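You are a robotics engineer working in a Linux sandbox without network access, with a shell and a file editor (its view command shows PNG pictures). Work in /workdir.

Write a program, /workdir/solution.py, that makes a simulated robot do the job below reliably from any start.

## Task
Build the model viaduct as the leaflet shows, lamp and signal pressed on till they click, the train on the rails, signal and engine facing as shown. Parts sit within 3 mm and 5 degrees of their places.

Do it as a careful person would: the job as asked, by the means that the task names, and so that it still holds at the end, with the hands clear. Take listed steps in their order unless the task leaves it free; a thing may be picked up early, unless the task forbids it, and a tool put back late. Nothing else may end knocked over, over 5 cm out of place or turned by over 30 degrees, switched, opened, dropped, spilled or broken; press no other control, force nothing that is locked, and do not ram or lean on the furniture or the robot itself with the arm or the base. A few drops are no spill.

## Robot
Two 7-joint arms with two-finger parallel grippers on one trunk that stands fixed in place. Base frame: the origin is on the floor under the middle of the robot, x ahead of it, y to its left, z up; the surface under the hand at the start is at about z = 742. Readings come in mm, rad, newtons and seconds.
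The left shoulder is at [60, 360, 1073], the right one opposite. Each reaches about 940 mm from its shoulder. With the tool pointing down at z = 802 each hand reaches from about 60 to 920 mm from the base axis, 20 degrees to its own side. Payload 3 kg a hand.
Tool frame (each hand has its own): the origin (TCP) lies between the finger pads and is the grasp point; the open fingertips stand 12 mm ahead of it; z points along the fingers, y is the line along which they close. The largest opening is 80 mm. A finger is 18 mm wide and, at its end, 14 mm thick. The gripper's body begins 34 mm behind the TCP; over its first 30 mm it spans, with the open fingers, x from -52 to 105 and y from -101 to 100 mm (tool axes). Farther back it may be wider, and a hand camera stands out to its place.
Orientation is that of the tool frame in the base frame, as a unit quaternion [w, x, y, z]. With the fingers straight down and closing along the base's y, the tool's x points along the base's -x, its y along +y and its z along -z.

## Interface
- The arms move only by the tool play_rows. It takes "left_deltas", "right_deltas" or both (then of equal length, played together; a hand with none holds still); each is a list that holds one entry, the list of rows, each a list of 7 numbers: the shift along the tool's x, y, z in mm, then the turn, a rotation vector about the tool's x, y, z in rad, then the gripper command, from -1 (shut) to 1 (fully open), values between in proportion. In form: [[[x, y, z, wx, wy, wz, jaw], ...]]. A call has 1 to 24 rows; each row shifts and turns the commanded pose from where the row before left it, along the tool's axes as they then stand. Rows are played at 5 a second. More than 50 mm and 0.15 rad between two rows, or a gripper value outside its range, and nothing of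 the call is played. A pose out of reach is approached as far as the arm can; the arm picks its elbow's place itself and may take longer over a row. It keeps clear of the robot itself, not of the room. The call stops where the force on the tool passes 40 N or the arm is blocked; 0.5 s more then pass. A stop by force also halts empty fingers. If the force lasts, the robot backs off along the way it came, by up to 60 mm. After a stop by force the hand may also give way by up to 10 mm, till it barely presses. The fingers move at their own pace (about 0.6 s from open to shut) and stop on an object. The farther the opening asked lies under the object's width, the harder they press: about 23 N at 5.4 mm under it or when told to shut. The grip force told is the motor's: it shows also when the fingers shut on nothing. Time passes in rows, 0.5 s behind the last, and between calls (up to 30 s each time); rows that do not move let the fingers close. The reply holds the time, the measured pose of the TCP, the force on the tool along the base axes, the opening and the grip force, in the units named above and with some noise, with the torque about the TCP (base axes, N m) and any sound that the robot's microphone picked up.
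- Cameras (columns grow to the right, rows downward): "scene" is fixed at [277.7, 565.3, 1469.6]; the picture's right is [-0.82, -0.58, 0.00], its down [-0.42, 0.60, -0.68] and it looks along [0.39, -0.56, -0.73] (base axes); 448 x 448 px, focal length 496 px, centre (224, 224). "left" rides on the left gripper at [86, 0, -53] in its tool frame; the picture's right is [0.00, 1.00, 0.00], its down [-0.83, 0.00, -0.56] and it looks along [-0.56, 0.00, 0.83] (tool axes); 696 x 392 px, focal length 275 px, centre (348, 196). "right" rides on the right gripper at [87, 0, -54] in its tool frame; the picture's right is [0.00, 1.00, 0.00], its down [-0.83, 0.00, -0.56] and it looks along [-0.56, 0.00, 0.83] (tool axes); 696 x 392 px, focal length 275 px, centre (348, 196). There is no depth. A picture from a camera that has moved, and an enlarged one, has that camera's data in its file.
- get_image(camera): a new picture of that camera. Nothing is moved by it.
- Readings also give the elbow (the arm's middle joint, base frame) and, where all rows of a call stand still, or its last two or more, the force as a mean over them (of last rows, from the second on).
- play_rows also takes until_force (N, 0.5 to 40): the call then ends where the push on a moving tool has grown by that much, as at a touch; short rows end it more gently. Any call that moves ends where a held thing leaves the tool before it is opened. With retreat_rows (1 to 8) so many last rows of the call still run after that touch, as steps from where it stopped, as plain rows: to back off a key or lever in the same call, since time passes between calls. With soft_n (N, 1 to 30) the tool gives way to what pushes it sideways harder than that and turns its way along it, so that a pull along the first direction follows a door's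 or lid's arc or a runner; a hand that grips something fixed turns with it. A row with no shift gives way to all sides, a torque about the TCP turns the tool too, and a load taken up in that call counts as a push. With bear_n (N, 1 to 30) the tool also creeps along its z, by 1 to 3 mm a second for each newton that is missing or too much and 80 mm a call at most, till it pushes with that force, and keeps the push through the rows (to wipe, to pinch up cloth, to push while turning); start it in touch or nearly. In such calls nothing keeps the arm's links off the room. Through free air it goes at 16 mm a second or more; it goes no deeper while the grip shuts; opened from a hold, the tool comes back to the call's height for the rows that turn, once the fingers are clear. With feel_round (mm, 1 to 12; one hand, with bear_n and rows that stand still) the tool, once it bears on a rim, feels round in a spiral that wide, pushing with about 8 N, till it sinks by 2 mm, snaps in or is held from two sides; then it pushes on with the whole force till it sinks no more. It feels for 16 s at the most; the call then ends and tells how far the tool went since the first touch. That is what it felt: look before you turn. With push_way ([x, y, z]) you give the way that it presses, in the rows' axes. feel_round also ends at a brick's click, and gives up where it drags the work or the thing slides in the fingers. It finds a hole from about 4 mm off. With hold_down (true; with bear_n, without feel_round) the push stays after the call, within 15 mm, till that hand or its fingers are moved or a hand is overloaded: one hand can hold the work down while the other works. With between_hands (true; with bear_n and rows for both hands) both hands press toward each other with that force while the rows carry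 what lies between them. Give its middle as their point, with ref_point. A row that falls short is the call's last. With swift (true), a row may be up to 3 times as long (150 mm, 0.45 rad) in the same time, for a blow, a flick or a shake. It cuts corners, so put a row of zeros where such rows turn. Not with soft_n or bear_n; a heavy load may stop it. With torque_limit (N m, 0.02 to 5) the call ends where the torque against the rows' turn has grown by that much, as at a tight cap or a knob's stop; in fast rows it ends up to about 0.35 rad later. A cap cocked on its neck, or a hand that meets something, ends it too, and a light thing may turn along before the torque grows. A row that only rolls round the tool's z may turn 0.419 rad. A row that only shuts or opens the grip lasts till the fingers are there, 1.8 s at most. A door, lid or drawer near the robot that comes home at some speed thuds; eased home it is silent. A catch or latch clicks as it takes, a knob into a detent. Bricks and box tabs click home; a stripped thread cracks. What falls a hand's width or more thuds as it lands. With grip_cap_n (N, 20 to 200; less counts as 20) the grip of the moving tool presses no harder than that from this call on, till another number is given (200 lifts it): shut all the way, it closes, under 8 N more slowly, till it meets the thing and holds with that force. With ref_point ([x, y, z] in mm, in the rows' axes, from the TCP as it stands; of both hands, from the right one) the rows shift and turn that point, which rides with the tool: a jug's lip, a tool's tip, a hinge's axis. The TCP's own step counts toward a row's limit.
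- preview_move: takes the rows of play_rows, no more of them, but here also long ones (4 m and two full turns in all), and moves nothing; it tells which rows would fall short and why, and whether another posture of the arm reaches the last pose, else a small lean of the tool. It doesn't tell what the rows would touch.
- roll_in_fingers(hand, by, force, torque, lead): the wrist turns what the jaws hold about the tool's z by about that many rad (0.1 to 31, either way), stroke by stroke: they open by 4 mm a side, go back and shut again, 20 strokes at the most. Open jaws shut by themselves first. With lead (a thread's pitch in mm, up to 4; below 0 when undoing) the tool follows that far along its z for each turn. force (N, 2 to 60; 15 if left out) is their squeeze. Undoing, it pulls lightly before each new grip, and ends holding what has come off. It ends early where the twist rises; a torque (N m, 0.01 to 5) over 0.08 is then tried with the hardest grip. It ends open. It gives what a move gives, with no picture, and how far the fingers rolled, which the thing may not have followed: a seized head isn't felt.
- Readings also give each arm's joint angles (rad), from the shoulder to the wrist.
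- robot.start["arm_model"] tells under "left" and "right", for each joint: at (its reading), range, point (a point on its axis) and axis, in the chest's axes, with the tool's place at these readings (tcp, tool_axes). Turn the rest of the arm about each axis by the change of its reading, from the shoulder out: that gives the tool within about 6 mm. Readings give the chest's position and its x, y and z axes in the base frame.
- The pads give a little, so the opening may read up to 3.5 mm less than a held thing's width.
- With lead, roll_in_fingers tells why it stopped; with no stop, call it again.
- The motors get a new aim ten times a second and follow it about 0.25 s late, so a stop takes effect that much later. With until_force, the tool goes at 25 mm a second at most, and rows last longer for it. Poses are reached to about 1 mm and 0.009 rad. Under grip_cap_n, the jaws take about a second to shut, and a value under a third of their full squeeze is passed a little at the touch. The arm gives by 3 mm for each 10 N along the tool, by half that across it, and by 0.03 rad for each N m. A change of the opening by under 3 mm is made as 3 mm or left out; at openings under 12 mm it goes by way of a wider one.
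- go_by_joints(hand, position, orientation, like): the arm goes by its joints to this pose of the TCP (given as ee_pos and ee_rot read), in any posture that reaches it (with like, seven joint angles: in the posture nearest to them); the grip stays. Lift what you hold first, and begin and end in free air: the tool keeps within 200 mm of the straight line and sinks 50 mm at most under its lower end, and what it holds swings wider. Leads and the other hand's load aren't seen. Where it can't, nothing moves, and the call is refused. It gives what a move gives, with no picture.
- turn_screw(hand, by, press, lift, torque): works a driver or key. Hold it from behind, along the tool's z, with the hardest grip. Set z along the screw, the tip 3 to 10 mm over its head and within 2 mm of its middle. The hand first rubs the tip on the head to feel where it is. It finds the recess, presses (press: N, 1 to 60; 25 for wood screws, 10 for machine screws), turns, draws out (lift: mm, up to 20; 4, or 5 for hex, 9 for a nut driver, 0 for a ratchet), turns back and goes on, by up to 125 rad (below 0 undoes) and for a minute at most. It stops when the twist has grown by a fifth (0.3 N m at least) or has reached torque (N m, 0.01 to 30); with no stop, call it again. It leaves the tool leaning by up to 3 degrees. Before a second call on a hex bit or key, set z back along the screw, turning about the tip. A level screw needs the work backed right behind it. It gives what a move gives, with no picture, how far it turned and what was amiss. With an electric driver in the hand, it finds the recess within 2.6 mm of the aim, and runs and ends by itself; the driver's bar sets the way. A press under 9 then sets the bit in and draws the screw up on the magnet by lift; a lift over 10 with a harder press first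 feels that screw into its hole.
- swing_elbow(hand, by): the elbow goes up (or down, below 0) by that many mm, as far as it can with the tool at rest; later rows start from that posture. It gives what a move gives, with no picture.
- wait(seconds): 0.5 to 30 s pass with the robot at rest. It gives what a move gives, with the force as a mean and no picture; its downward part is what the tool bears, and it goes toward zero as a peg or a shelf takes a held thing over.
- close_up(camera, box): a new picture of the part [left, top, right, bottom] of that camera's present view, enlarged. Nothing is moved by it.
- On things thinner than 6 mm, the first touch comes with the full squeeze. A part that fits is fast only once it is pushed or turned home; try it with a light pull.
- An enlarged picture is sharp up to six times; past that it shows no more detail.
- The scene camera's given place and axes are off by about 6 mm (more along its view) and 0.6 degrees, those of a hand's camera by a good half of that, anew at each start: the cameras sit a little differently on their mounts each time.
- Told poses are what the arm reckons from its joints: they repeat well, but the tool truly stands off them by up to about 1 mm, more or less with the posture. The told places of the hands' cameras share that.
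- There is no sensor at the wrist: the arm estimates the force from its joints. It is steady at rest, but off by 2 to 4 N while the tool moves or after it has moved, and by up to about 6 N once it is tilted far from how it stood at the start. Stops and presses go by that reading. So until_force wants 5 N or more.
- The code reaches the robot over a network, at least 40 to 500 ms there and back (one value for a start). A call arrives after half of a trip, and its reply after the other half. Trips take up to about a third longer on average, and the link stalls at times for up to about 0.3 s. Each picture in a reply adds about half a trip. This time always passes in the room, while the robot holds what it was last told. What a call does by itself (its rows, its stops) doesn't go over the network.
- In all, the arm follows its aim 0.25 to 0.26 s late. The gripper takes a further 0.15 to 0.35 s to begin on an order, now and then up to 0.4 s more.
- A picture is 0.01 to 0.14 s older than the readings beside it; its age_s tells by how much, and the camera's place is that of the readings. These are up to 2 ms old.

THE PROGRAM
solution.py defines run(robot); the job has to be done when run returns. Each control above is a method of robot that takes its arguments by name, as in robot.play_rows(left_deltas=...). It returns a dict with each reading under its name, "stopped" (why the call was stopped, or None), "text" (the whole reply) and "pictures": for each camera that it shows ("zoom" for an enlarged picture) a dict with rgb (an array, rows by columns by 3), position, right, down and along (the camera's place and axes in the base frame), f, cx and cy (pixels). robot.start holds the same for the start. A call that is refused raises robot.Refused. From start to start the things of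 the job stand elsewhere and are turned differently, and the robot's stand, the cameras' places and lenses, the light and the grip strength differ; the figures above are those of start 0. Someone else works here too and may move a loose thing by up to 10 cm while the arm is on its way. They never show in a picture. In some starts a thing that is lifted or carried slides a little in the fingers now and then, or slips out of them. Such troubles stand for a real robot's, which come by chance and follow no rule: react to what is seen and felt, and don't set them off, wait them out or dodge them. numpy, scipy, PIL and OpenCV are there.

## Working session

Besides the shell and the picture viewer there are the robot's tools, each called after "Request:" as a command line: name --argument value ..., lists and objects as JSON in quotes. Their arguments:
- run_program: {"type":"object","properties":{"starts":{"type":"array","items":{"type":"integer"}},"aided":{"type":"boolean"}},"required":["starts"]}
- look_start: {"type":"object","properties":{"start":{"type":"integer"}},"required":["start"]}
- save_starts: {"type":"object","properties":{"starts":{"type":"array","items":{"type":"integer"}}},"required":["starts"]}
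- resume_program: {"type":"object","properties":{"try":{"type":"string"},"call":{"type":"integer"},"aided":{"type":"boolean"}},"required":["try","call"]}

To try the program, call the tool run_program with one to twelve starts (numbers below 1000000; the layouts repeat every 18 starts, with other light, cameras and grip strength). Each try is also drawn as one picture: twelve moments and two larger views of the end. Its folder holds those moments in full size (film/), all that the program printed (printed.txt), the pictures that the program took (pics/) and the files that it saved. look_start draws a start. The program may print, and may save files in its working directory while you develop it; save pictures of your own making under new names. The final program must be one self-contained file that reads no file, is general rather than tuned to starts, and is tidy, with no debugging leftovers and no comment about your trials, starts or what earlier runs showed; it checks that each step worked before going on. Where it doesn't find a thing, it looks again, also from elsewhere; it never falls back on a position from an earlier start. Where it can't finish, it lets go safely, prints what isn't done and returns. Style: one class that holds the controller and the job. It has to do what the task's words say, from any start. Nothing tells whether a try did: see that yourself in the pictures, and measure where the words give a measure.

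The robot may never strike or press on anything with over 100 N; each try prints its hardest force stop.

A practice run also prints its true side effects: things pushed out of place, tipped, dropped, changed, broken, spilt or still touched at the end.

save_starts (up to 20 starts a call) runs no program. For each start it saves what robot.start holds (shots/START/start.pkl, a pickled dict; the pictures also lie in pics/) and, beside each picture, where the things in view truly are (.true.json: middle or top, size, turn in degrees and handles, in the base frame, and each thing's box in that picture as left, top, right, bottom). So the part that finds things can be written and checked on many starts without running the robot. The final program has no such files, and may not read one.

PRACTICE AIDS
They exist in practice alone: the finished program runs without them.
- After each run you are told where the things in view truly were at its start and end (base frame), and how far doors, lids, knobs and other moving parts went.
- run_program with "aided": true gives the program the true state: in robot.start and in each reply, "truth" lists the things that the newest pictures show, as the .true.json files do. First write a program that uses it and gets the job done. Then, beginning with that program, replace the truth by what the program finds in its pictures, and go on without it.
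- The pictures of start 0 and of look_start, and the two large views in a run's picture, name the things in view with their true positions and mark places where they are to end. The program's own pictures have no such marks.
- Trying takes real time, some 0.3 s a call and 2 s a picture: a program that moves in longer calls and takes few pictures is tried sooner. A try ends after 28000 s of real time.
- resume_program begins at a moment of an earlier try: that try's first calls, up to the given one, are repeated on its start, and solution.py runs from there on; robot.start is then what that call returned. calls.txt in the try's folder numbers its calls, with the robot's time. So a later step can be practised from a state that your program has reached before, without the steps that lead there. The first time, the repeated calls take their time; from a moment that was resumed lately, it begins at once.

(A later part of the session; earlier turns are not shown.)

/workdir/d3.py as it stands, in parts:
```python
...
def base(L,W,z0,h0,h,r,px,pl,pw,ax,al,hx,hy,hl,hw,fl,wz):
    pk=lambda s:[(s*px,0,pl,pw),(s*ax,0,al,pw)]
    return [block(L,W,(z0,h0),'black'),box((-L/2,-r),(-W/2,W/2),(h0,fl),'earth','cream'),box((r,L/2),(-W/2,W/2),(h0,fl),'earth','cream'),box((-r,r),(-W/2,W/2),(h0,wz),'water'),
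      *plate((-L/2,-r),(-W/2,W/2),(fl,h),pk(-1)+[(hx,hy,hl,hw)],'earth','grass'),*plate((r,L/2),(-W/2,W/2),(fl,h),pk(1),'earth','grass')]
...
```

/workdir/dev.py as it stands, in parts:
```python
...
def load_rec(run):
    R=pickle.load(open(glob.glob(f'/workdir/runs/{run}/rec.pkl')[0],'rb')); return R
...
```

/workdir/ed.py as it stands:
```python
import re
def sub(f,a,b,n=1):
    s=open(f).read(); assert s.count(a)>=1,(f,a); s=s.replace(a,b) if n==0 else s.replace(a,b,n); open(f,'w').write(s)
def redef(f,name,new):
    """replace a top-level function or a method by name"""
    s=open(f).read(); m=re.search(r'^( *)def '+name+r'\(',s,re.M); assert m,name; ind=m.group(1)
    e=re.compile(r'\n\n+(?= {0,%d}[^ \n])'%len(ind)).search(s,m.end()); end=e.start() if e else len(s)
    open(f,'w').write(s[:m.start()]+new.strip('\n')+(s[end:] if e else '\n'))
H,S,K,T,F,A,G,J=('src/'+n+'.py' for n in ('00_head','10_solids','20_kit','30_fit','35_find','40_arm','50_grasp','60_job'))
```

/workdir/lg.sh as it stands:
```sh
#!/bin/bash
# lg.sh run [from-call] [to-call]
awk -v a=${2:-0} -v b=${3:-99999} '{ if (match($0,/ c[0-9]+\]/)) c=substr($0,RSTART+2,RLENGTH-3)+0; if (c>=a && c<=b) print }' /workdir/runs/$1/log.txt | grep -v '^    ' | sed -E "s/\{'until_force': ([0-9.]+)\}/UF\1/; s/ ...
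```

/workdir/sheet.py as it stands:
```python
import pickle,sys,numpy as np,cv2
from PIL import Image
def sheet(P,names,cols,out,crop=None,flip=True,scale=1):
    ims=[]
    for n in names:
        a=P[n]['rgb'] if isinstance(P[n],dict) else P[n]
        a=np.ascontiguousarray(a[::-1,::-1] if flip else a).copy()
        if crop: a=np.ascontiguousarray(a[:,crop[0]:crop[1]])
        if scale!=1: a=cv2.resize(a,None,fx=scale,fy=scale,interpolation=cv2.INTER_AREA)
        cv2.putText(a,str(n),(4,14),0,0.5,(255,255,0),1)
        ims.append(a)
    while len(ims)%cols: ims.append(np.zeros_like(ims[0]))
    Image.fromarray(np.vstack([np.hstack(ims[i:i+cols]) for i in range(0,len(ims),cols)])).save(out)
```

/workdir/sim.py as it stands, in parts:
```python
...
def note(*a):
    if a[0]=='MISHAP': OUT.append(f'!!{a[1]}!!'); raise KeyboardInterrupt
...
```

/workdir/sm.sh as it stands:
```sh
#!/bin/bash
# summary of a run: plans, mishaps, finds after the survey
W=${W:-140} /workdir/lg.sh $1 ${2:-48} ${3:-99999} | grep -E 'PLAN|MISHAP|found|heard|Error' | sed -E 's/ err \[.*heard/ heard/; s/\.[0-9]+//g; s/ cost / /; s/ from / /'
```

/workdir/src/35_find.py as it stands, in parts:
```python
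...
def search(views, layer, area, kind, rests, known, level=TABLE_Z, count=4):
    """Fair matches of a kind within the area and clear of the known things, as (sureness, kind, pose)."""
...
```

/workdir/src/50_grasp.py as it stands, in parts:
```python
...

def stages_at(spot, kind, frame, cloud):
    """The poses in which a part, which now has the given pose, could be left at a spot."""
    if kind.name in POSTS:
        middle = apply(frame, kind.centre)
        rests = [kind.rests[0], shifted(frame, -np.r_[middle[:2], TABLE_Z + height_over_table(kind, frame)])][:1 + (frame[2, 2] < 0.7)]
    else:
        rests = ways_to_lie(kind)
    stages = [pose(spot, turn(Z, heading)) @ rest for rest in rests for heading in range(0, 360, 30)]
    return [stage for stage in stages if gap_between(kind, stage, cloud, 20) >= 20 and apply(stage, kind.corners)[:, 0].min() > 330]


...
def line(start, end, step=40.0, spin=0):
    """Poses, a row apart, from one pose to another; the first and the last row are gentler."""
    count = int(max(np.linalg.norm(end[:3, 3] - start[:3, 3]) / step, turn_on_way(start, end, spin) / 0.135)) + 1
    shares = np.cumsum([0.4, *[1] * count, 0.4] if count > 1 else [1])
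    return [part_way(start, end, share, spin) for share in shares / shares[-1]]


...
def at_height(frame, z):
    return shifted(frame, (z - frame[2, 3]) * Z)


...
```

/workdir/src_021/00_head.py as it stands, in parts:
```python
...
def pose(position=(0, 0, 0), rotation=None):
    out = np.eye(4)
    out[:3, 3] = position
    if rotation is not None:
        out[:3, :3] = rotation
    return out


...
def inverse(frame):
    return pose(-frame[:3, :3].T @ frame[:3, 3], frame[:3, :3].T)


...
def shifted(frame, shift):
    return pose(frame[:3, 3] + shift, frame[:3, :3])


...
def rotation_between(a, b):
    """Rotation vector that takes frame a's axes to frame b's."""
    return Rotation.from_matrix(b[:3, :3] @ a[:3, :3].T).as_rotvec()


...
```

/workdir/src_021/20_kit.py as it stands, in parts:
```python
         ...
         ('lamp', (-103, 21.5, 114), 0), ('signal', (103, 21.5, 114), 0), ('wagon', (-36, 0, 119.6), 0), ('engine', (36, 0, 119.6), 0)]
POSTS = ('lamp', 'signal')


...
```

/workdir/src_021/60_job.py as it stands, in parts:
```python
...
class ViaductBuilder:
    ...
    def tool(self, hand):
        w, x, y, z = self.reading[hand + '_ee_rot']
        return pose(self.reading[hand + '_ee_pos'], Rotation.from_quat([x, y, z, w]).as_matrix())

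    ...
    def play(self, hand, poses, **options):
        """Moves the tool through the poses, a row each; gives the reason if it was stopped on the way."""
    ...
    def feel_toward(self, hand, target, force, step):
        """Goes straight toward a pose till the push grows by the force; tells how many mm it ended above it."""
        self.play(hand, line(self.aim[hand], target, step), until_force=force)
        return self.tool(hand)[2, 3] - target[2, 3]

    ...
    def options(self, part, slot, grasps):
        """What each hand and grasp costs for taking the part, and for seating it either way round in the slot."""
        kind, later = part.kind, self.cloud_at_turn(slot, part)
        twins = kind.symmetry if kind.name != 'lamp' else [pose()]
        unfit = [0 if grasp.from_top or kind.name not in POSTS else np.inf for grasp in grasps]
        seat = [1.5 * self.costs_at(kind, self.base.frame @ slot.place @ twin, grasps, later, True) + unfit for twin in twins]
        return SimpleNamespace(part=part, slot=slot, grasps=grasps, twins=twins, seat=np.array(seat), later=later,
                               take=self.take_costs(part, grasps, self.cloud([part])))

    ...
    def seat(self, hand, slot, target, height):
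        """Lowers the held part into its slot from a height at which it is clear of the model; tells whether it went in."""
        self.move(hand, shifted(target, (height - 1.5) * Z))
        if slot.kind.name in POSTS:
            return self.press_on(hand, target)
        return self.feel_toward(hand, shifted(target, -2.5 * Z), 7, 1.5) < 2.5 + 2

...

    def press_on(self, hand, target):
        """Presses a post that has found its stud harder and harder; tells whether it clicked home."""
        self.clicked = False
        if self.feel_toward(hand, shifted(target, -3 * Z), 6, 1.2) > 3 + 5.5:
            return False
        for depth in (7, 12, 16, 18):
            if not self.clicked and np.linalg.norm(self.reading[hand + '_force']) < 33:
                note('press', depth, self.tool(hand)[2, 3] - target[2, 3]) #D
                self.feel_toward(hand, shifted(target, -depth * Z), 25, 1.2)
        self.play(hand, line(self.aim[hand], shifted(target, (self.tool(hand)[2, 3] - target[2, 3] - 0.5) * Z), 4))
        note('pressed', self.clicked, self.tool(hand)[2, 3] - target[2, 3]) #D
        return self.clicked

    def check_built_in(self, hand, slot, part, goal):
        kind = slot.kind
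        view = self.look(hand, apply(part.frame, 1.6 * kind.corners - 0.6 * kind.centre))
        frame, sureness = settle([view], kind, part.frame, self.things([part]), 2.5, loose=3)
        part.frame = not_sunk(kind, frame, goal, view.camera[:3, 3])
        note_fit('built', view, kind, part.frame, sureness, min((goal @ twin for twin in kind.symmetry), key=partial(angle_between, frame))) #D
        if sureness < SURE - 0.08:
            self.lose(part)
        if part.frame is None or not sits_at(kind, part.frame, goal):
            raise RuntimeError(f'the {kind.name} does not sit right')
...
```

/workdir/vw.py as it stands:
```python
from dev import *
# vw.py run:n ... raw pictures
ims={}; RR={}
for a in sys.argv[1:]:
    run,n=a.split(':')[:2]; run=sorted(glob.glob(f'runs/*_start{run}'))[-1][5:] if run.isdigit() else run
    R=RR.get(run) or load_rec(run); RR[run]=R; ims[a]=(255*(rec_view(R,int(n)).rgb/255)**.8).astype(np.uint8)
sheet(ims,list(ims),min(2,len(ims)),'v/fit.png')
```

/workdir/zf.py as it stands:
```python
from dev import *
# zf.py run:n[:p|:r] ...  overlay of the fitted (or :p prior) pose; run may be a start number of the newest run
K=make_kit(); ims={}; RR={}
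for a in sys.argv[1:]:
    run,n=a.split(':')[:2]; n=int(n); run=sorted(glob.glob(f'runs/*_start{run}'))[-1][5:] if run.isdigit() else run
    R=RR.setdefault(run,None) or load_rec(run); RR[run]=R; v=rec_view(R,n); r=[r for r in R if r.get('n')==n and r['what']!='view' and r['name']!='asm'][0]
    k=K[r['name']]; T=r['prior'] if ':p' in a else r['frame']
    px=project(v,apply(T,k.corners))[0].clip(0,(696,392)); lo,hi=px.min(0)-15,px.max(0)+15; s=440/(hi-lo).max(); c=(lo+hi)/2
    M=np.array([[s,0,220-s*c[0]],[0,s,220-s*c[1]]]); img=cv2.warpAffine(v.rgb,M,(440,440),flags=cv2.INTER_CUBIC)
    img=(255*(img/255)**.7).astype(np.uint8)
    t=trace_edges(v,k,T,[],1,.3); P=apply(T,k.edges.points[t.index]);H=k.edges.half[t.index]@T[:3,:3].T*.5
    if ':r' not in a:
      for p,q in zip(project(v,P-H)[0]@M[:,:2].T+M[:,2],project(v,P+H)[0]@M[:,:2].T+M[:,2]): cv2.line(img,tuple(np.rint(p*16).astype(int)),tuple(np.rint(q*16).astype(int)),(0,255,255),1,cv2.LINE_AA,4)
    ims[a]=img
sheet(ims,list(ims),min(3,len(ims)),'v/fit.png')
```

View /workdir/v/fit.png

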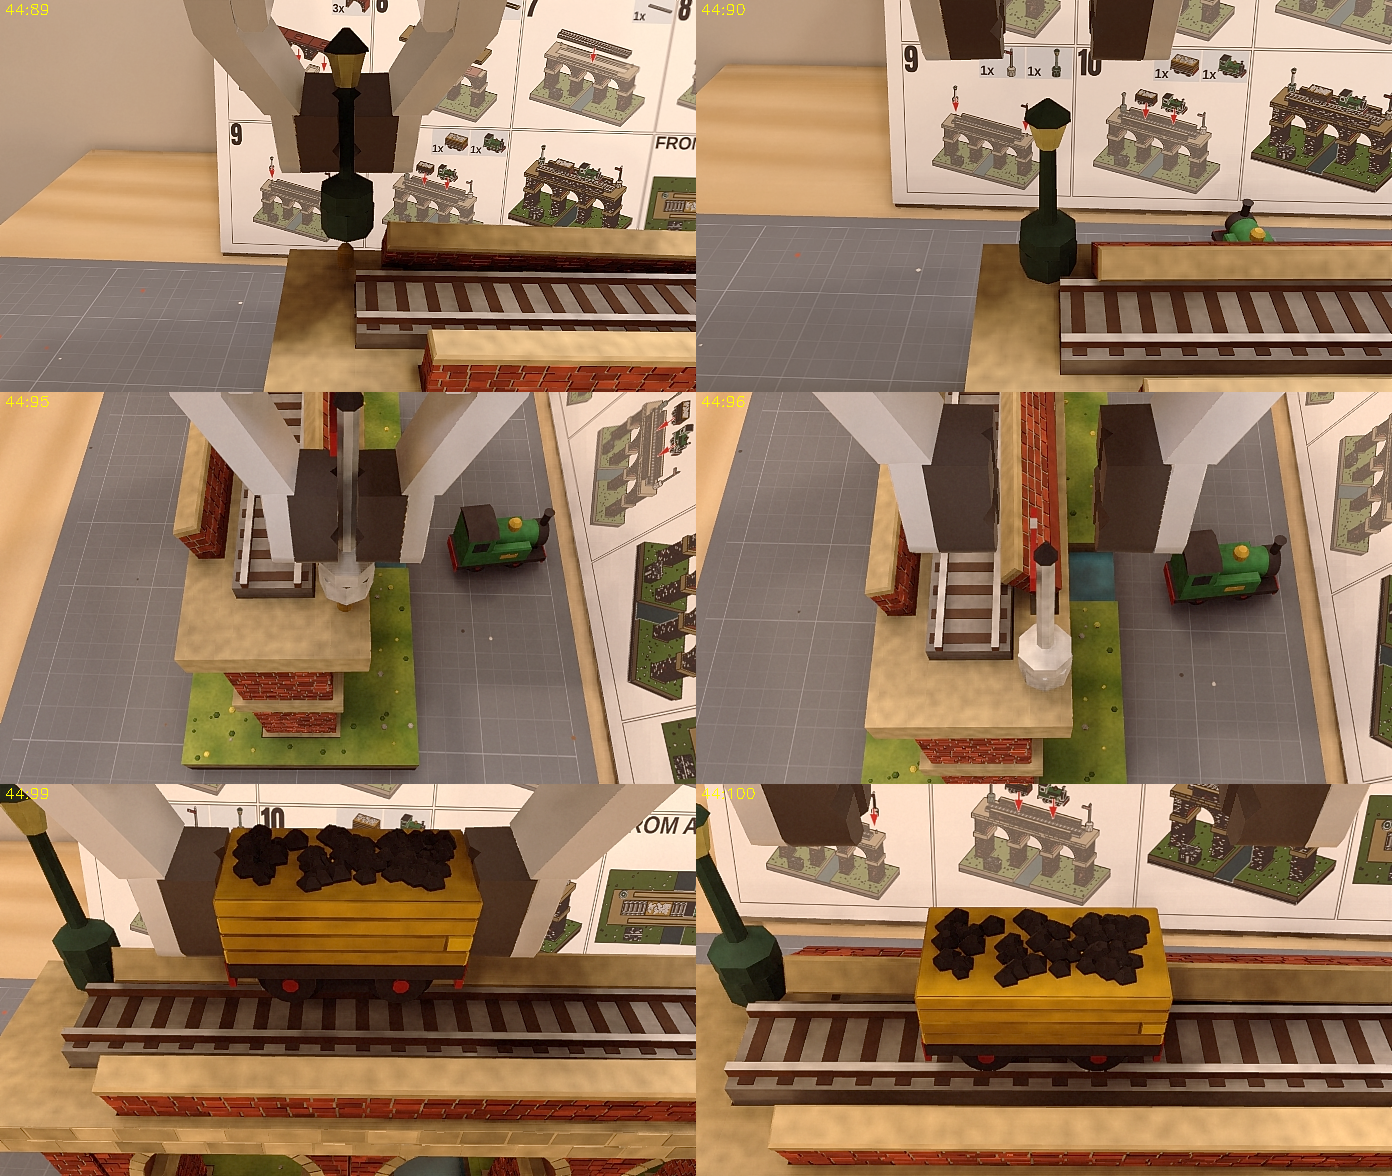

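```bash
cd /workdir && export OMP_NUM_THREADS=1 OPENBLAS_NUM_THREADS=1 && cat > d29.py <<'EOF'
from dev import *
import re
for run in sorted(glob.glob('runs/0*/rec.pkl')):
    run=run.split('/')[1]
    if run[:3] not in ('015','017','018','019','021'): continue
    L=open(f'runs/{run}/log.txt').read().split('\n'); R=load_rec(run); out=[]
    for i,l in enumerate(L):
        if ' pressed ' in l:
            j=i
            while ' miss ' not in L[j]: j-=1
            n=int(re.search(r' v(\d+) ',L[j-1]).group(1)); v=[r for r in R if r['what']=='view' and r['n']==n][0]; s=[r for r in R if r['what']=='site' and r['n']==n][0]['frame']
            name=re.search(r'load v\d+ (\w+)',''.join(L[j-3:j])).group(1)
            rows=[]
            for m in L[j:i]:
                g=re.search(r'err \[([^\]]*)\].* F \[([^\]]*)\]',m); p=re.search(r't=\d+ \[([^\]]*)\]',m)
                if g: rows.append((np.array(p.group(1).split(),float),np.array(g.group(2).split(','),float),'snap' in m))
            rows=rows[1:-1]; p0=rows[0][0]; F=max(r[1][2] for r in rows); d=(rows[-1][0]-p0)@s[:3,:3]
            close=np.degrees(np.arccos(abs(v['tool'][:3,1]@s[:3,1])))
            out.append(f"{name[:4]} {v['hand'][0]} c{close:.0f} F{F:.0f} d{d[0]:.1f},{d[1]:.1f},{d[2]:.1f}{'' if 'True' in l else ' NO'}")
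    print(run[:3],run[9:],' | '.join(out))
EOF
python d29.py
```

```text
015 2 lamp r c0 F18 d0.4,1.0,-1.4
015 3 
015 4 lamp r c45 F16 d0.6,0.4,-1.6
015 5 
017 0 
017 1 
017 10 
017 13 lamp r c1 F16 d-0.3,1.2,-1.5 | sign r c0 F16 d-0.5,0.7,-1.2
017 7 lamp l c44 F11 d0.1,1.1,-1.7
017 8 
018 11 
018 12 
018 14 
018 15 
018 16 
018 17 
018 6 
018 9 
019 23 lamp l c45 F14 d0.0,0.7,-1.4 | sign l c0 F14 d-0.2,0.6,-1.5
019 27 lamp r c0 F8 d-0.4,-0.2,-0.9 | sign r c1 F11 d0.4,0.5,-1.4
019 28 lamp r c45 F13 d0.4,0.2,-1.4 | sign r c0 F12 d-0.1,-0.0,-1.2
019 30 lamp l c45 F24 d-0.1,3.2,-5.2 | sign r c0 F11 d0.0,0.2,-1.6
019 33 lamp r c45 F12 d-0.2,-0.3,-1.1 | sign r c1 F19 d-0.5,1.7,-1.6
019 34 lamp r c44 F13 d0.1,0.3,-1.8 | sign r c4 F15 d-0.0,0.7,-1.4
021 37 
021 38 lamp l c90 F12 d0.3,-0.3,-1.8 | sign r c0 F16 d-0.2,0.3,-1.5
021 39 lamp l c45 F16 d0.3,0.5,-1.7 | sign l c0 F0 d0.0,0.0,0.0
021 40 
021 42 lamp r c45 F12 d-0.2,0.4,-1.6 | sign r c0 F15 d-0.4,0.4,-1.5
021 43 lamp l c45 F13 d0.3,0.5,-1.3 | sign l c0 F13 d-0.3,-0.0,-1.2
021 44 lamp r c45 F28 d-0.3,3.0,-2.0 NO | lamp r c45 F26 d0.1,3.0,-1.7 NO | lamp r c45 F28 d-0.7,2.7,-1.7 NO | lamp l c90 F24 d0.6,3.5,-4.6 | sign r c0 F11 d0.1,0.0,-1.2
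021 47 lamp l c90 F13 d0.3,0.5,-1.2 | sign l c0 F13 d-0.4,0.1,-1.6
021 49 lamp r c45 F17 d-0.9,1.0,-1.3 | sign l c0 F12 d-0.3,1.0,-1.3
021 50 lamp r c0 F24 d-0.6,2.1,-1.2 | sign r c1 F15 d-0.4,0.8,-1.3
021 53 lamp l c45 F12 d-0.6,0.5,-1.5 | sign r c1 F16 d-0.2,0.6,-1.8
```

```bash
cd /workdir && export OMP_NUM_THREADS=1 OPENBLAS_NUM_THREADS=1 && for r in runs/0{15,17,18,19,21}_*/log.txt; do grep -hE "PLAN (wagon|engine).*to slot|built.*(wagon|engine)" $r | sed -E 's/.*PLAN (....)[a-z]* (.)[a-z]* cost ([0-9]+)[.0-9]* w ([0-9]+)[.0-9]* lean ([0-9]+) ([0-9]+).*/\1 w\4 l\6/; s/.*built (v[0-9]+) [a-z]* ([.0-9]+).*tilt([0-9]+).*/(\2 t\3)/' | tr '\n' ' ' | sed "s/^/$(echo $r | cut -d/ -f2 | sed s/start//): /; s/$/\n/"; done; n=$(grep -n "built.*engine" runs/021_start53/log.txt | head -1 | cut -d: -f1); sed -n "$((n-7)),$((n))p" runs/021_start53/log.txt | cut -c1-170;  n=$(grep -n "built.*wagon" runs/021_start47/log.txt | head -1 | cut -d: -f1); sed -n "$((n-7)),$((n))p" runs/021_start47/log.txt | cut -c1-170
```

```text
017_13: wago w23 l0 (0.84 t0) engi w24 l0 engi w24 l0 (0.79 t0) 
019_23: wago w23 l1 (0.82 t0) engi w53 l15 (0.82 t0) 
019_27: wago w23 l0 (0.86 t0) engi w24 l0 (0.69 t0) 
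019_28: wago w23 l0 (0.90 t0) engi w24 l15 (0.77 t0) 
019_30: wago w23 l1 (0.93 t0) engi w24 l15 (0.77 t0) 
019_33: wago w23 l1 (0.85 t0) engi w24 l15 (0.75 t0) 
019_34: wago w23 l0 (0.80 t0) engi w24 l0 (0.73 t0) 
021_38: wago w23 l1 (0.84 t1) engi w24 l1 (0.72 t0) 
021_39: wago w23 l1 (0.95 t1) engi w24 l15 (0.76 t0) 
021_42: wago w23 l0 wago w44 l45 (0.63 t1) engi w24 l0 (0.72 t0) 
021_43: wago w44 l15 (0.63 t0) engi w24 l0 (0.74 t0) 
021_44: wago w44 l1 (0.51 t1) engi w24 l15 (0.74 t0) 
021_47: wago w44 l0 (0.33 t2) wago w23 l30 
021_49: wago w23 l0 (0.85 t1) engi w24 l0 (0.72 t0) 
021_50: wago w23 l1 wago w44 l45 wago w44 l45 wago w44 l45 (0.65 t0) engi w24 l15 (0.69 t0) 
021_53: wago w23 l1 (0.87 t2) engi w53 l15 (0.29 t1) 
[1308s c405] load v92 engine 0.51 <658.4,-168.2,872.4 yaw-94.3 tilt0.6> d [-0.3  0.   0.1] [0.  0.3 0.3]
[1310s c405] site v92 asm 0.61 <663.2,-133.1,741.7 yaw-94.3 tilt0.9> d [0.4 0.  0. ] [ 0.  -0.6  0. ]
[1310s c405] miss [0.4 0.1 0.3]
[1314s c406]  play r 1 {'until_force': 10} t=976 [ 655.8 -167.4  899. ] err [-0.2 -0.2 -0. ] 0.61 F [-1.2, 0.3, 0.9] gap 49.90 el 1306  
[1319s c407]  play r 11 {'until_force': 7} t=979 [ 656.4 -167.5  890.6] err [ 0.4 -0.3  0. ] 0.54 F [-1.3, 1.1, 1.5] gap 49.90 el 1304 stopped in row 11 (right hand): the
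[1322s c408]  play r 1  t=980 [ 656.4 -167.5  890.6] err [ 0.4 -0.3  0. ] 0.54 F [-0.9, 1.2, 0.8] gap 61.90 el 1304  
[1323s c409]  play r 7  t=982 [ 655.6 -166.4  935.7] err [-0.6  0.2  0.1] 0.64 F [-1.4, 1.0, -0.3] gap 61.90 el 1324  
[1324s c410] built v93 engine 0.29 <656.5,-169.2,862.7 yaw-90.9 tilt1.5> d [-2.  -0.8  1.2] [-1.1  1.   3.4]
[1443s c437] load v96 wagon 0.62 <688.3,130.7,872.6 yaw-94.2 tilt0.6> d [ 0.2  0.1 -0.1] [ 0.1 -0.   0.1]
[1443s c437] site v96 asm 0.63 <685.8,94.1,742.5 yaw-94.3 tilt0.7> d [-0.  -0.3  0.2] [ 0.1 -0.3  0.1]
[1443s c437] miss [1.3 0.9 0.6]
[1446s c438]  play r 1 {'until_force': 10} t=1102 [685.9 129.5 896.4] err [ 0.9 -0.2  0.3] 0.40 F [1.1, -0.6, -0.8] gap 43.60 el 1158  
[1451s c439]  play r 11 {'until_force': 7} t=1105 [685.7 130.  887.8] err [0.7 0.3 3.7] 0.31 F [0.3, -0.6, 4.0] gap 43.60 el 1155  
[1454s c440]  play r 1  t=1107 [685.6 130.  887.8] err [0.6 0.3 3.7] 0.27 F [1.0, -0.1, -0.5] gap 53.60 el 1155  
[1456s c441]  play r 7  t=1109 [685.9 130.  929.2] err [ 0.6 -0.  -2.7] 0.40 F [0.0, -1.5, -0.9] gap 53.60 el 1168  
[1457s c442] built v97 wagon 0.33 <686.4,130.6,864.7 yaw-94.9 tilt2.7> d [-1.2  0.9  2.5] [-0.8 -1.9 -0.6]
```

```bash
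cd /workdir && export OMP_NUM_THREADS=1 OPENBLAS_NUM_THREADS=1 && python vw.py 53:92 53:93 47:96 47:97
```

```text
(no output)
```

View /workdir/v/fit.png

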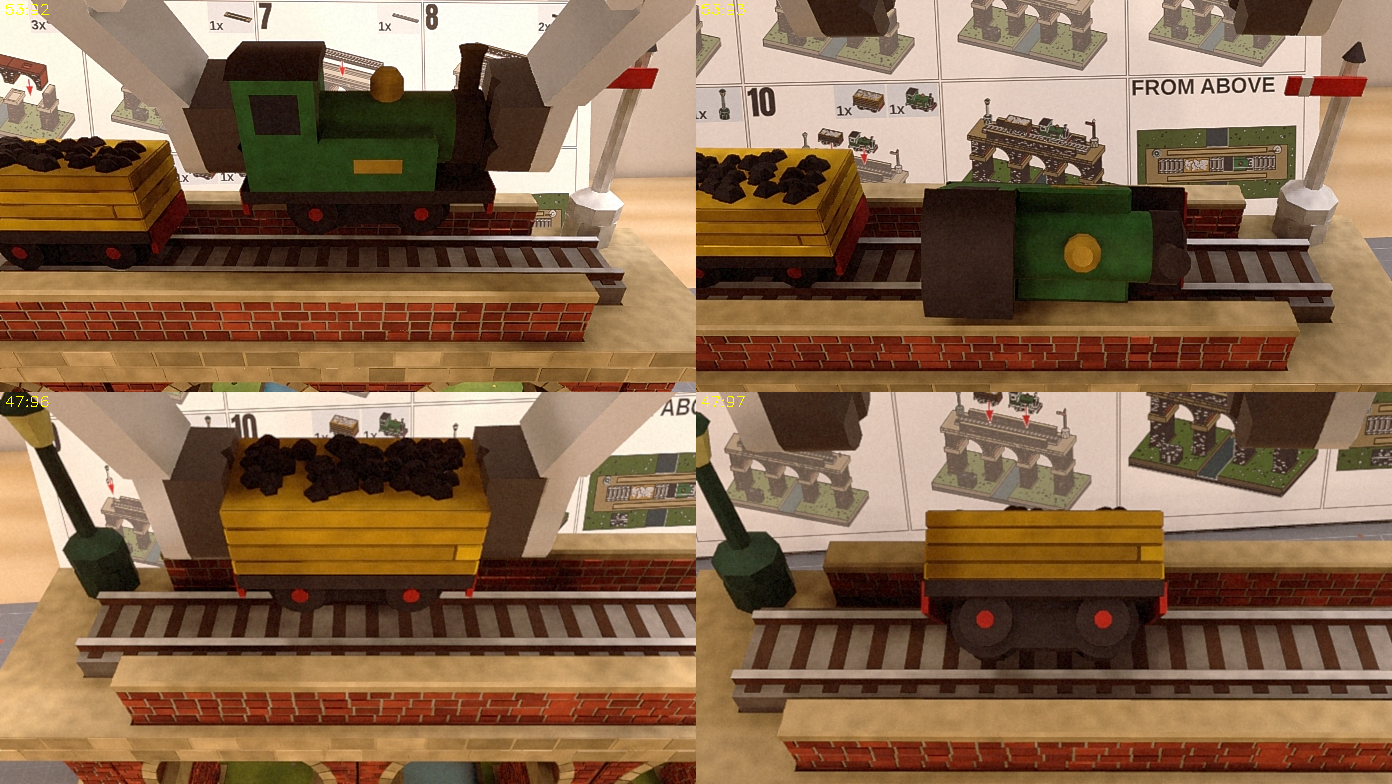

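```bash
cd /workdir && export OMP_NUM_THREADS=1 OPENBLAS_NUM_THREADS=1 && cat > p45.py <<'EOF'
from ed import *
sub(J,'''        unfit = [0 if grasp.from_top or kind.name not in POSTS else np.inf for grasp in grasps]
''','''        unfit = [seating_cost(kind, grasp) for grasp in grasps]
''')
sub(G,'''def stages_at(spot''','''def seating_cost(kind, grasp):
    """What it costs to seat a part with a grasp: the train and the posts are best held with the jaws across the viaduct."""
    across = grasp.frame[1, 1] ** 2
    if kind.name in POSTS:
        return 7 * (1 - across) if grasp.from_top else np.inf
    return np.inf if kind.name in TRAIN and across < 0.9 else 0


def stages_at(spot''')
sub(K,"POSTS = ('lamp', 'signal')","POSTS = ('lamp', 'signal')\nTRAIN = ('wagon', 'engine')")
redef(J,'press_on','''
    def press_on(self, hand, target):
        """Presses a post that has found its stud harder and harder; tells whether it clicked home.

        The studs stand outside the deck's supports, so the push is kept leaning toward the model's middle.
        """
        self.clicked = False
        if self.feel_toward(hand, shifted(target, -3 * Z), 6, 1.2) > 3 + 5.5:
            return False
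        inward = -self.base.frame[:3, 1]
        touch, start, lean = self.tool(hand)[:3, 3], self.aim[hand], np.zeros(3)
        for depth in range(4, 30, 3):
            if self.clicked or np.linalg.norm(self.reading[hand + '_force']) > 33:
                break
            lean += 0.7 * (touch + 0.4 * inward - self.tool(hand)[:3, 3]) * (1, 1, 0) + 0.4 * inward
            lean *= min(1, 0.4 * depth / np.linalg.norm(lean))
            self.feel_toward(hand, shifted(start, lean - depth * Z), 25, 1.2)
            note('press', depth, lean, (self.tool(hand)[:3, 3] - touch) @ self.base.frame[:3, :3]) #D
        self.play(hand, line(self.aim[hand], at_height(start, self.tool(hand)[2, 3] - 0.5), 4))
        note('pressed', self.clicked, self.tool(hand)[2, 3] - target[2, 3]) #D
        return self.clicked
''')
EOF
python p45.py; for s in 43 53; do grep -E "built.*parapet|review parapet|MISHAP|found par|PLAN para" runs/021_start$s/log.txt | sed -E 's/\[[0-9]+s /[/' | cut -c1-130 | head -14; echo; done
```

```text
[c45] found parapet 0.94 <642.3,-233.6,741.9 yaw-90.8 tilt1.5>
[c45] found parapet 0.87 <677.2,-220.4,741.7 yaw89.1 tilt1.5>
[c68] MISHAP the fingers missed the signal
[c76] review parapet False 0.63 <675.4,-221.6,741.6 yaw88.8 tilt1.0> 2.51
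[c278] PLAN parapet right cost 6.37 w 8.20 lean 15 15 from <675.4,-221.6,741.6 yaw88.8 tilt1.0> to slot
[c296] built v71 parapet 0.94 <757.6,42.4,851.1 yaw85.8 tilt0.8> d [-1.4  4.   0. ] [0.3 0.  0. ]
[c296] MISHAP the parapet does not sit right
[c305] review parapet False 0.67 <641.2,-237.6,741.8 yaw-91.1 tilt1.2> 4.23
[c305] review parapet False 0.56 <757.7,44.0,851.2 yaw85.7 tilt0.9> 1.70
[c305] PLAN parapet right cost 11.30 w 8.20 lean 30 30 from <757.7,44.0,851.2 yaw85.7 tilt0.9> to slot
[c311] MISHAP the parapet cannot be taken where it now lies
[c320] review parapet False 0.77 <756.3,38.0,847.3 yaw85.9 tilt1.3> 1.39
[c320] MISHAP the parapet is in the way
[c328] review parapet False 0.86 <757.1,38.2,850.0 yaw85.9 tilt1.4> 2.81

[c49] found parapet 0.86 <557.0,-388.9,741.9 yaw86.8 tilt0.9>
[c49] found parapet 0.81 <775.0,-287.0,743.4 yaw90.8 tilt0.2>
[c243] PLAN parapet right cost 6.35 w 8.20 lean 15 15 from <557.0,-388.9,741.9 yaw86.8 tilt0.9> to slot
[c262] built v64 parapet 0.94 <680.9,-134.2,851.2 yaw-94.4 tilt1.5> d [-2.4  1.2  0. ] [-1.   0.4  0.2]
[c262] MISHAP the parapet does not sit right
[c269] review parapet False 0.90 <681.2,-134.8,851.1 yaw-94.5 tilt1.3> 1.52
[c269] review parapet False 0.90 <775.1,-286.8,742.9 yaw90.8 tilt0.1> 0.65
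[c269] PLAN parapet right cost 17.98 w 8.20 lean 35 35 from <775.1,-286.8,742.9 yaw90.8 tilt0.1> to slot
[c288] built v71 parapet 0.76 <639.6,-132.5,850.1 yaw86.1 tilt1.1> d [ 1.5 -0.7  0. ] [-0.  -0.1  0.5]
[c410] MISHAP the engine does not sit right
[c419] review parapet True 0.81 <683.3,-133.5,851.1 yaw-94.1 tilt0.3> 0.62
[c419] review parapet True 0.49 <640.2,-130.5,851.4 yaw-94.1 tilt0.2> 0.53
[c451] review parapet True 0.78 <683.4,-133.9,851.6 yaw-94.1 tilt0.9> 0.44
[c451] review parapet True 0.28 <640.7,-129.7,851.9 yaw-93.9 tilt0.8> 1.26
```

```bash
cd /workdir && export OMP_NUM_THREADS=1 OPENBLAS_NUM_THREADS=1 && cat > d30.py <<'EOF'
from dev import *
import re,collections
S=collections.defaultdict(list); D=collections.defaultdict(list)
for f in sorted(glob.glob('runs/0*/rec.pkl')):
    run=f.split('/')[1]
    if run[:3] not in ('019','021'): continue
    L=open(f'runs/{run}/log.txt').read().split('\n'); R=load_rec(run)
    for r in R:
        if r['what']=='built' and r['sure']>.4:
            k=r['name']; d=inverse(r['prior'])@r['frame']; D[k].append(np.r_[d[:3,3],np.degrees(rotation_between(pose(),d))])
    for i,l in enumerate(L):
        m=re.search(r' built v\d+ (\w+)',l)
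        if m and m.group(1) not in POSTS:
            j=max(j for j in range(i-6,i) if "'until_force': 7" in L[j]); p=float(re.search(r't=\d+ \[([^\]]*)\]',L[j]).group(1).split()[2])
            q=float(re.search(r't=\d+ \[([^\]]*)\]',L[j-2 if 'miss' in L[j-2] and 0 else j-1]).group(1).split()[2])
            S[m.group(1)].append(q-p)
for k in D: d=np.array(D[k]); print(k,len(d),'mean',d.mean(0).round(1),'sd',d.std(0).round(1),'max',np.abs(d).max(0).round(1))
for k in S: print(k,np.sort(S[k]).round(1)[[0,1,2,len(S[k])//2,-3,-2,-1]])
EOF
python d30.py; grep -E "c29[0-6]\]" runs/021_start43/log.txt | cut -c1-160; python zf.py 43:70 43:71 43:71:p
```

```text
[1316s c290]  play r 5 {'until_force': 10} t=817 [758.1  35.4 888. ] err [-0.5 -0.6 -0.3] 0.29 F [0.1, 1.4, 0.1] gap 7.20 el 1179  
[1318s c291] load v70 parapet 0.76 <758.3,36.7,862.0 yaw85.9 tilt0.7> d [-0.2 -0.1  0.1] [-0.   0.1  0.1]
[1319s c291] site v70 asm 0.75 <736.3,40.0,742.4 yaw-94.2 tilt0.6> d [ 0.2 -0.   0. ] [ 0.  -0.2 -0. ]
[1319s c291] miss [0.9 1.8 0.3]
[1322s c292]  play r 1 {'until_force': 10} t=821 [759.4  37.8 887. ] err [0.1 0.  0.1] 0.42 F [0.1, 0.9, -0.1] gap 7.20 el 1175  
[1328s c293]  play r 11 {'until_force': 7} t=824 [759.4  37.8 877.3] err [0.1 0.  2.4] 0.28 F [-1.4, 0.4, 4.7] gap 7.20 el 1169  
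[1332s c294]  play r 1  t=826 [759.1  37.8 877.6] err [-0.2  0.   2.7] 0.15 F [0.1, 2.0, 0.9] gap 17.20 el 1171  
[1335s c295]  play r 7  t=828 [759.2  37.4 920.1] err [-0.4 -0.4 -1.6] 0.26 F [-0.6, 1.0, 0.9] gap 17.20 el 1188  
[1336s c296] built v71 parapet 0.94 <757.6,42.4,851.1 yaw85.8 tilt0.8> d [-1.4  4.   0. ] [0.3 0.  0. ]
[1336s c296] MISHAP the parapet does not sit rightTraceback (most recent call last):
  File "/workdir/d30.py", line 14, in <module>
    j=max(j for j in range(i-6,i) if "'until_force': 7" in L[j]); p=float(re.search(r't=\d+ \[([^\]]*)\]',L[j]).group(1).split()[2])
ValueError: max() iterable argument is empty
```

View /workdir/v/fit.png

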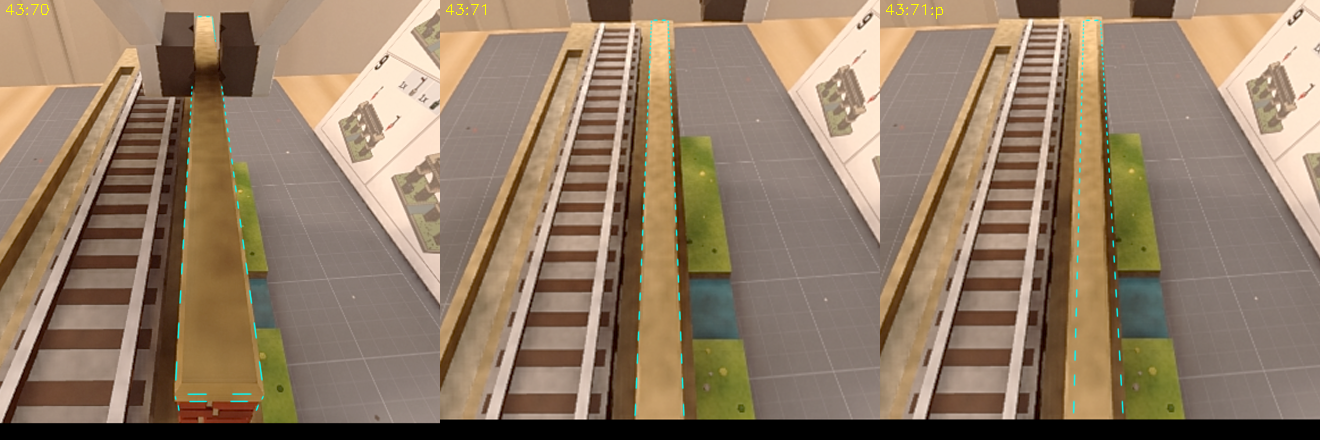

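```bash
cd /workdir && for f in runs/0{1[0-9],21}_*/log.txt; do grep -n "slipped\|has shifted\|swung" $f | while IFS=: read n rest; do echo "$(echo $f | cut -d/ -f2) $(echo $rest | cut -c1-70)"; sed -n "$((n-2)),$((n-1))p" $f | sed -E 's/\[[0-9]+s /[/; s/err.*gap/gap/' | cut -c1-120; grep -E "found $(echo $rest | sed -E 's/.*the ([a-z]+) (sl|has).*/\1/')" <(tail -n +$n $f) | head -1 | cut -c1-100; done; done; ./sm.sh 021_start50 330 | cut -c1-110 | head -40
```

```text
010_start0 raise RuntimeError(f'the {kind.name} has shifted in the fingers')
    ~~~~~~~~~~~~~~~~~^^^^^^^^^^^^
  File "solution.py", line 1372, in measure_load
010_start0 RuntimeError: the abutment has shifted in the fingers
  File "solution.py", line 1372, in measure_load
    raise RuntimeError(f'the {kind.name} has shifted in the fingers')
012_start3 [399s c167] MISHAP the abutment slipped out of the fingers
[c166]  play l 5  t=387 [384.4 -28.3 850.4] gap 12.90  
[c167]  play l 24  t=390 [473.2  31.8 939.6] gap 0.00 stopped in row 11 (left hand): the held thing left the tool; the c
[419s c176] found abutment 0.43 <467.9,37.9,756.6 yaw81.0 tilt89.4>
012_start3 [438s c184] MISHAP the abutment slipped out of the fingers
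[c183]  play l 5  t=433 [ 372.9 -183.9  850.9] gap 12.90  
[c184]  play l 24  t=435 [ 399.8 -149.5  910.6] gap 0.00 stopped in row 9 (left hand): the held thing left the tool; the
[461s c195] found abutment 0.58 <294.4,-200.3,755.0 yaw-67.2 tilt90.8>
013_start3 [225s c78] MISHAP the abutment slipped out of the fingers
[c77] site v26 asm 0.96 <671.2,-27.9,741.8 yaw-72.6 tilt0.1> d [-0. -0. -0.] [ 0.  -0.1  0. ]
[c78]  play l 6  t=182 [ 703.1 -136.   867.5] gap 0.00 stopped in row 6 (left hand): the held thing left the tool; the c
[244s c87] found abutment 0.61 <747.9,-175.8,756.4 yaw127.6 tilt89.9>
015_start2 [1023s c350] MISHAP the signal has shifted in the fingers
[c349]  play r 1  t=758 [507.  111.5 779.6] gap 13.80  
[c350] load v82 signal 0.16 <499.3,106.8,771.7 yaw122.2 tilt95.8> d [-0.4 -0.8 -1.6] [-0.2  0.1 -1.2]
[1051s c361] found signal 0.44 <467.7,-158.7,749.1 yaw-27.9 tilt95.7>
015_start3 [2686s c727] MISHAP the hut slipped out of the fingers
[c726]  play l 1  t=2096 [405.   -0.  753.6] gap 30.10  
[c727]  play l 5  t=2098 [404.8   0.  778.8] gap 0.00 stopped in row 5 (left hand): the held thing left the tool; the co
[2707s c736] found hut 0.57 <404.4,21.9,750.5 yaw179.6 tilt88.8>
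015_start3 [2812s c767] MISHAP the hut slipped out of the fingers
[c766]  play l 1  t=2222 [404.4  -0.9 753.9] gap 30.10  
[c767]  play l 5  t=2224 [404.7  -1.1 779.2] gap 0.00 stopped in row 5 (left hand): the held thing left the tool; the co
[2828s c776] found hut 0.57 <404.2,21.3,750.7 yaw176.0 tilt89.5>
015_start4 [1186s c409] MISHAP the signal has shifted in the fingers
[c408]  play l 15  t=997 [559.7 170.  918.4] gap 4.00  
[c409] load v98 signal 0.22 <559.3,173.1,888.6 yaw92.5 tilt0.9> d [-0.2  1.6  1.5] [-0.8  0.1 -0. ]
[1311s c453] found signal 0.41 <783.7,-381.5,854.4 yaw-91.3 tilt96.7>
015_start6 [266s c74] MISHAP the abutment slipped out of the fingers
[c73]  play l 5  t=199 [770.6 293.9 856. ] gap 13.10  
[c74]  play l 24  t=201 [769.9 294.6 909.6] gap 0.00 stopped in row 4 (left hand): the held thing left the tool; the com
[380s c112] found abutment 0.41 <768.2,288.6,772.0 yaw-11.9 tilt87.1>
017_start1 [242s c90] MISHAP the abutment slipped out of the fingers
[c89]  play l 5  t=219 [654.  204.3 853.1] gap 12.90  
[c90]  play l 20  t=222 [646.8 115.5 957.8] gap 0.00 stopped in row 8 (left hand): the held thing left the tool; the com
[259s c98] found abutment 0.58 <669.7,193.1,758.7 yaw-113.7 tilt89.1>
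017_start10 [188s c54] MISHAP the abutment slipped out of the fingers
[c53]  play l 1  t=167 [905.3 297.1 828.5] gap 13.30  
[c54]  play l 5  t=169 [905.  296.7 853.4] gap 0.00 stopped in row 5 (left hand): the held thing left the tool; the comm
[386s c130] found abutment 0.39 <914.1,300.1,741.9 yaw-152.7 tilt1.8>
017_start10 [460s c161] MISHAP the abutment slipped out of the fingers
[c160]  play l 5  t=502 [785.7 143.2 851.3] gap 13.30  
[c161]  play l 6  t=504 [805.2 111.2 865.9] gap 0.00 stopped in row 6 (left hand): the held thing left the tool; the com
[475s c170] found abutment 0.79 <798.1,118.7,742.9 yaw93.0 tilt0.2>
017_start13 [653s c269] MISHAP the deck slipped out of the fingers
[c268]  play r 5  t=562 [379.   39.8 780.1] gap 47.60 stopped in row 5 (right hand): the held thing left the tool; the c
[c269]  play r 8  t=565 [585.5  16.8 883.5] gap 0.00  
[748s c308] found deck 0.56 <381.2,57.2,742.3 yaw-88.9 tilt0.5>
017_start8 [448s c185] MISHAP the hut slipped out of the fingers
[c184]  play l 5  t=431 [634.2 122.1 791. ] gap 29.40  
[c185]  play l 24  t=432 [634.  122.1 888. ] gap 0.00 stopped in row 5 (left hand): the held thing left the tool; the co
[463s c194] found hut 0.48 <624.5,111.0,756.9 yaw-169.3 tilt88.5>
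017_start8 [1512s c581] MISHAP the hut slipped out of the fingers
[c580]  play l 1  t=1368 [554.9 -30.4 761.1] gap 20.10  
[c581]  play l 5  t=1370 [554.4 -29.5 785.8] gap 0.00 stopped in row 5 (left hand): the held thing left the tool; the co
[1533s c593] found hut 0.61 <539.4,-31.8,756.9 yaw-32.2 tilt89.1>
019_start23 [740s c299] MISHAP the track slipped out of the fingers
[c298]  play l 5  t=641 [ 483.5 -230.2  783.5] gap 22.90  
[c299]  play l 24  t=643 [ 479.  -131.9  784.5] gap 0.00 stopped in row 8 (left hand): the held thing left the tool; the
[754s c308] found track 0.81 <475.7,-190.6,743.9 yaw73.0 tilt0.5>
019_start23 [851s c359] MISHAP the parapet slipped out of the fingers
[c358]  play r 1  t=769 [ 557.  -246.7  767. ] gap 7.40  
[c359]  play r 5  t=770 [ 557.1 -246.   791.3] gap 0.00 stopped in row 5 (right hand): the held thing left the tool; the
[861s c367] found parapet 0.95 <558.1,-229.7,742.3 yaw88.9 tilt0.2>
019_start23 [875s c375] MISHAP the parapet slipped out of the fingers
[c374]  play r 5  t=798 [ 557.6 -248.7  791.1] gap 7.40  
[c375]  play r 24  t=802 [490.  -47.4 833.7] gap 0.00 stopped in row 19 (right hand): the held thing left the tool; the 
[885s c383] found parapet 0.86 <486.7,-38.3,743.2 yaw90.0 tilt0.6>
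021_start38 [440s c105] MISHAP the pier slipped out of the fingers
[c104]  play l 5  t=238 [839.   78.5 827.3] gap 43.80 el 1101  
[c105]  play l 24  t=241 [843.5 165.5 820.9] gap 0.00 el 1124 stopped in row 12 (left hand): the held thing left the too
[515s c111] found pier 0.81 <857.1,170.1,742.3 yaw-17.0 tilt0.8>
021_start49 [956s c261] MISHAP the arch slipped out of the fingers
[c260]  play r 5  t=654 [404.5 299.1 800.2] gap 35.80 el 1173  
[c261]  play r 24  t=660 [483.6  86.4 795.1] gap 9.50 el 1277 stopped in row 19 (right hand): the held thing left the to
[977s c271] found arch 0.74 <473.3,128.9,741.8 yaw103.1 tilt1.1>
021_start49 [1297s c382] MISHAP the lamp slipped out of the fingers
[c381]  play r 5  t=958 [433.2  13.2 781.8] gap 5.00 el 1259  
[c382]  play r 24  t=960 [434.   13.2 807.2] gap 0.00 el 1274 stopped in row 4 (right hand): the held thing left the too
[1324s c395] found lamp 0.67 <429.4,6.7,748.9 yaw-106.2 tilt93.6>
[c338] PLAN signal right 21 w 4 lean 33 63 <480,-14,748 yaw128 tilt96> to <507,0,740 yaw0 tilt0>
[c352] PLAN signal right 2 w 4 lean 15 15 <507,-0,740 yaw-0 tilt0> to slot
[c368] play r 11 UF25 t=823 [ 742. -215 887] heard: snap
[c372] PLAN wagon right 0 w 23 lean 2 1 <768,-436,742 yaw-57 tilt1> to slot
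[c379] MISHAP the fingers missed the wagon
[c426] MISHAP the wagon is nowhere to be seen
[c464] MISHAP the wagon is nowhere to be seen
[c504] MISHAP the wagon is nowhere to be seen
[c511] found wagon 0 <856,-410,741 yaw114 tilt1>
[c511] MISHAP the track is in the way
[c519] MISHAP the track is in the way
[c527] MISHAP the track is in the way
[c573] MISHAP the wagon is nowhere to be seen
[c607] MISHAP the wagon is nowhere to be seen
[c609] found wagon 0 <909,-364,742 yaw-90 tilt0>
[c609] PLAN wagon right 15 w 44 lean 45 45 <909,-364,742 yaw-90 tilt0> to slot
[c614] MISHAP the wagon is not where it was
[c651] MISHAP the wagon is nowhere to be seen
[c685] found engine 0 <834,-79,742 yaw8 tilt0>
[c685] MISHAP the wagon is nowhere to be seen
[c722] MISHAP the wagon is nowhere to be seen
[c726] found wagon 0 <871,-404,753 yaw111 tilt89>
[c726] PLAN wagon right 17 w 44 lean 45 45 <871,-404,753 yaw111 tilt89> to slot
[c743] MISHAP there is no clear way for the hand
[c756] found wagon 0 <506,-27,753 yaw0 tilt89>
[c756] PLAN wagon left 16 w 44 lean 44 45 <506,-27,753 yaw0 tilt89> to slot
[c774] PLAN engine right 2 w 24 lean 15 15 <833,-79,743 yaw9 tilt0> to slot
```

```bash
cd /workdir && export OMP_NUM_THREADS=1 OPENBLAS_NUM_THREADS=1 && W=150 ./lg.sh 021_start50 372 392 | grep -v state | head -24; python - <<'EOF'
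from dev import *
R=load_rec('021_start50'); print([(r['n'],r['call']) for r in R if r['what']=='view' and 372<r['call']<400])
EOF
```

```text
[c372] built v83 signal 0.87 <740.7,-217.0,857.6 yaw-91.2 tilt0.3> d [-0.5 0.9 1.1] [-0.2 -1.1 -1.3]
[c372] PLAN wagon right cost 0.09 w 23.90 lean 2 1 from <768.5,-436.8,742.7 yaw-57.8 tilt1.6> to slot
[c373] play r 1 t=829 [ 740.9 -214.8 931.1] err [-0.4 0.2 -0.5] 0.48 F [-0.6, 0.8, -3.1] gap 33.00 el 1247 
[c374] play r 24 t=835 [ 769.6 -436. 938.8] err [-0.7 -0.4 0.9] 0.41 F [1.0, 1.7, -1.0] gap 33.00 el 1209 
[c375] play r 4 t=836 [ 769.4 -436.9 817.9] err [-0.9 -1.3 0.2] 0.51 F [0.0, 1.1, -1.8] gap 33.00 el 1156 
[c376] loose v84 wagon 0.94 <769.4,-437.2,742.5 yaw-57.9 tilt1.6> d [ 0.9 -0.8 -0.2] [ 1.9 0. -0.1]
[c377] play r 4 UF10 t=838 [ 770.1 -437.3 802.6] err [-0.2 0. 0.1] 0.32 F [-0.2, 1.3, -1.0] gap 33.00 el 1150 
[c378] play r 9 UF7 t=841 [ 769. -438.3 767.4] err [-1. -0.7 -0.1] 0.32 F [-0.4, 1.1, -0.1] gap 33.00 el 1131 
[c379] play r 1 t=842 [ 769. -438.3 767.3] err [-1. -0.7 -0.2] 0.32 F [-0.4, 1.2, -0.2] gap 0.00 el 1131 
[c379] MISHAP the fingers missed the wagon
[c380] play r 1 t=843 [ 769. -438.3 767.3] err [-0.6 -0.4 -0.1] 0.32 F [-0.4, 1.1, -0.1] gap 9.90 el 1131 
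[c381] play r 7 t=845 [ 769.7 -437.2 812.8] err [-0.1 0.6 0.4] 0.32 F [0.4, 1.3, -2.9] gap 9.90 el 1155 
[c382] play r 10 t=848 [ 707.9 -436.9 1006. ] err [0.8 1.3 0.3] 0.48 F [-0.4, 2.1, -1.8] gap 9.90 el 1267 
[c384] play r 14 t=852 [ 769.1 -453. 1012.9] err [0.2 0.5 0.4] 0.34 F [-1.1, 1.3, -2.0] gap 9.90 el 1266 
[c386] play r 14 t=856 [ 775.7 -438.2 1013.6] err [0.9 0.2 0.7] 0.42 F [-0.2, 0.6, -2.3] gap 9.90 el 1328 
[c387] review wagon False 0.00 <771.2,-438.1,742.5 yaw-49.8 tilt1.7> 5.38
[c388] play r 24 t=868 [ 711.2 -436.8 1006.3] err [-0.4 0.5 0.1] 0.69 F [0.0, 1.0, -2.1] gap 9.90 el 1268 
[c389] play r 2 t=870 [ 707.8 -437. 1005. ] err [ 0. 0.3 -0.7] 0.49 F [-0.3, 1.1, -1.8] gap 9.90 el 1269 
[c391] play r 14 t=873 [ 769.4 -452.2 1012.9] err [-0.2 0.4 0.4] 0.36 F [-0.1, 0.6, -2.8] gap 9.90 el 1268 
[(84, 376), (85, 383), (86, 385), (87, 387), (88, 390), (89, 392), (90, 394), (91, 398)]
```

```bash
cd /workdir && export OMP_NUM_THREADS=1 OPENBLAS_NUM_THREADS=1 && python vw.py 50:84 50:85 50:86 50:87
```

```text
(no output)
```

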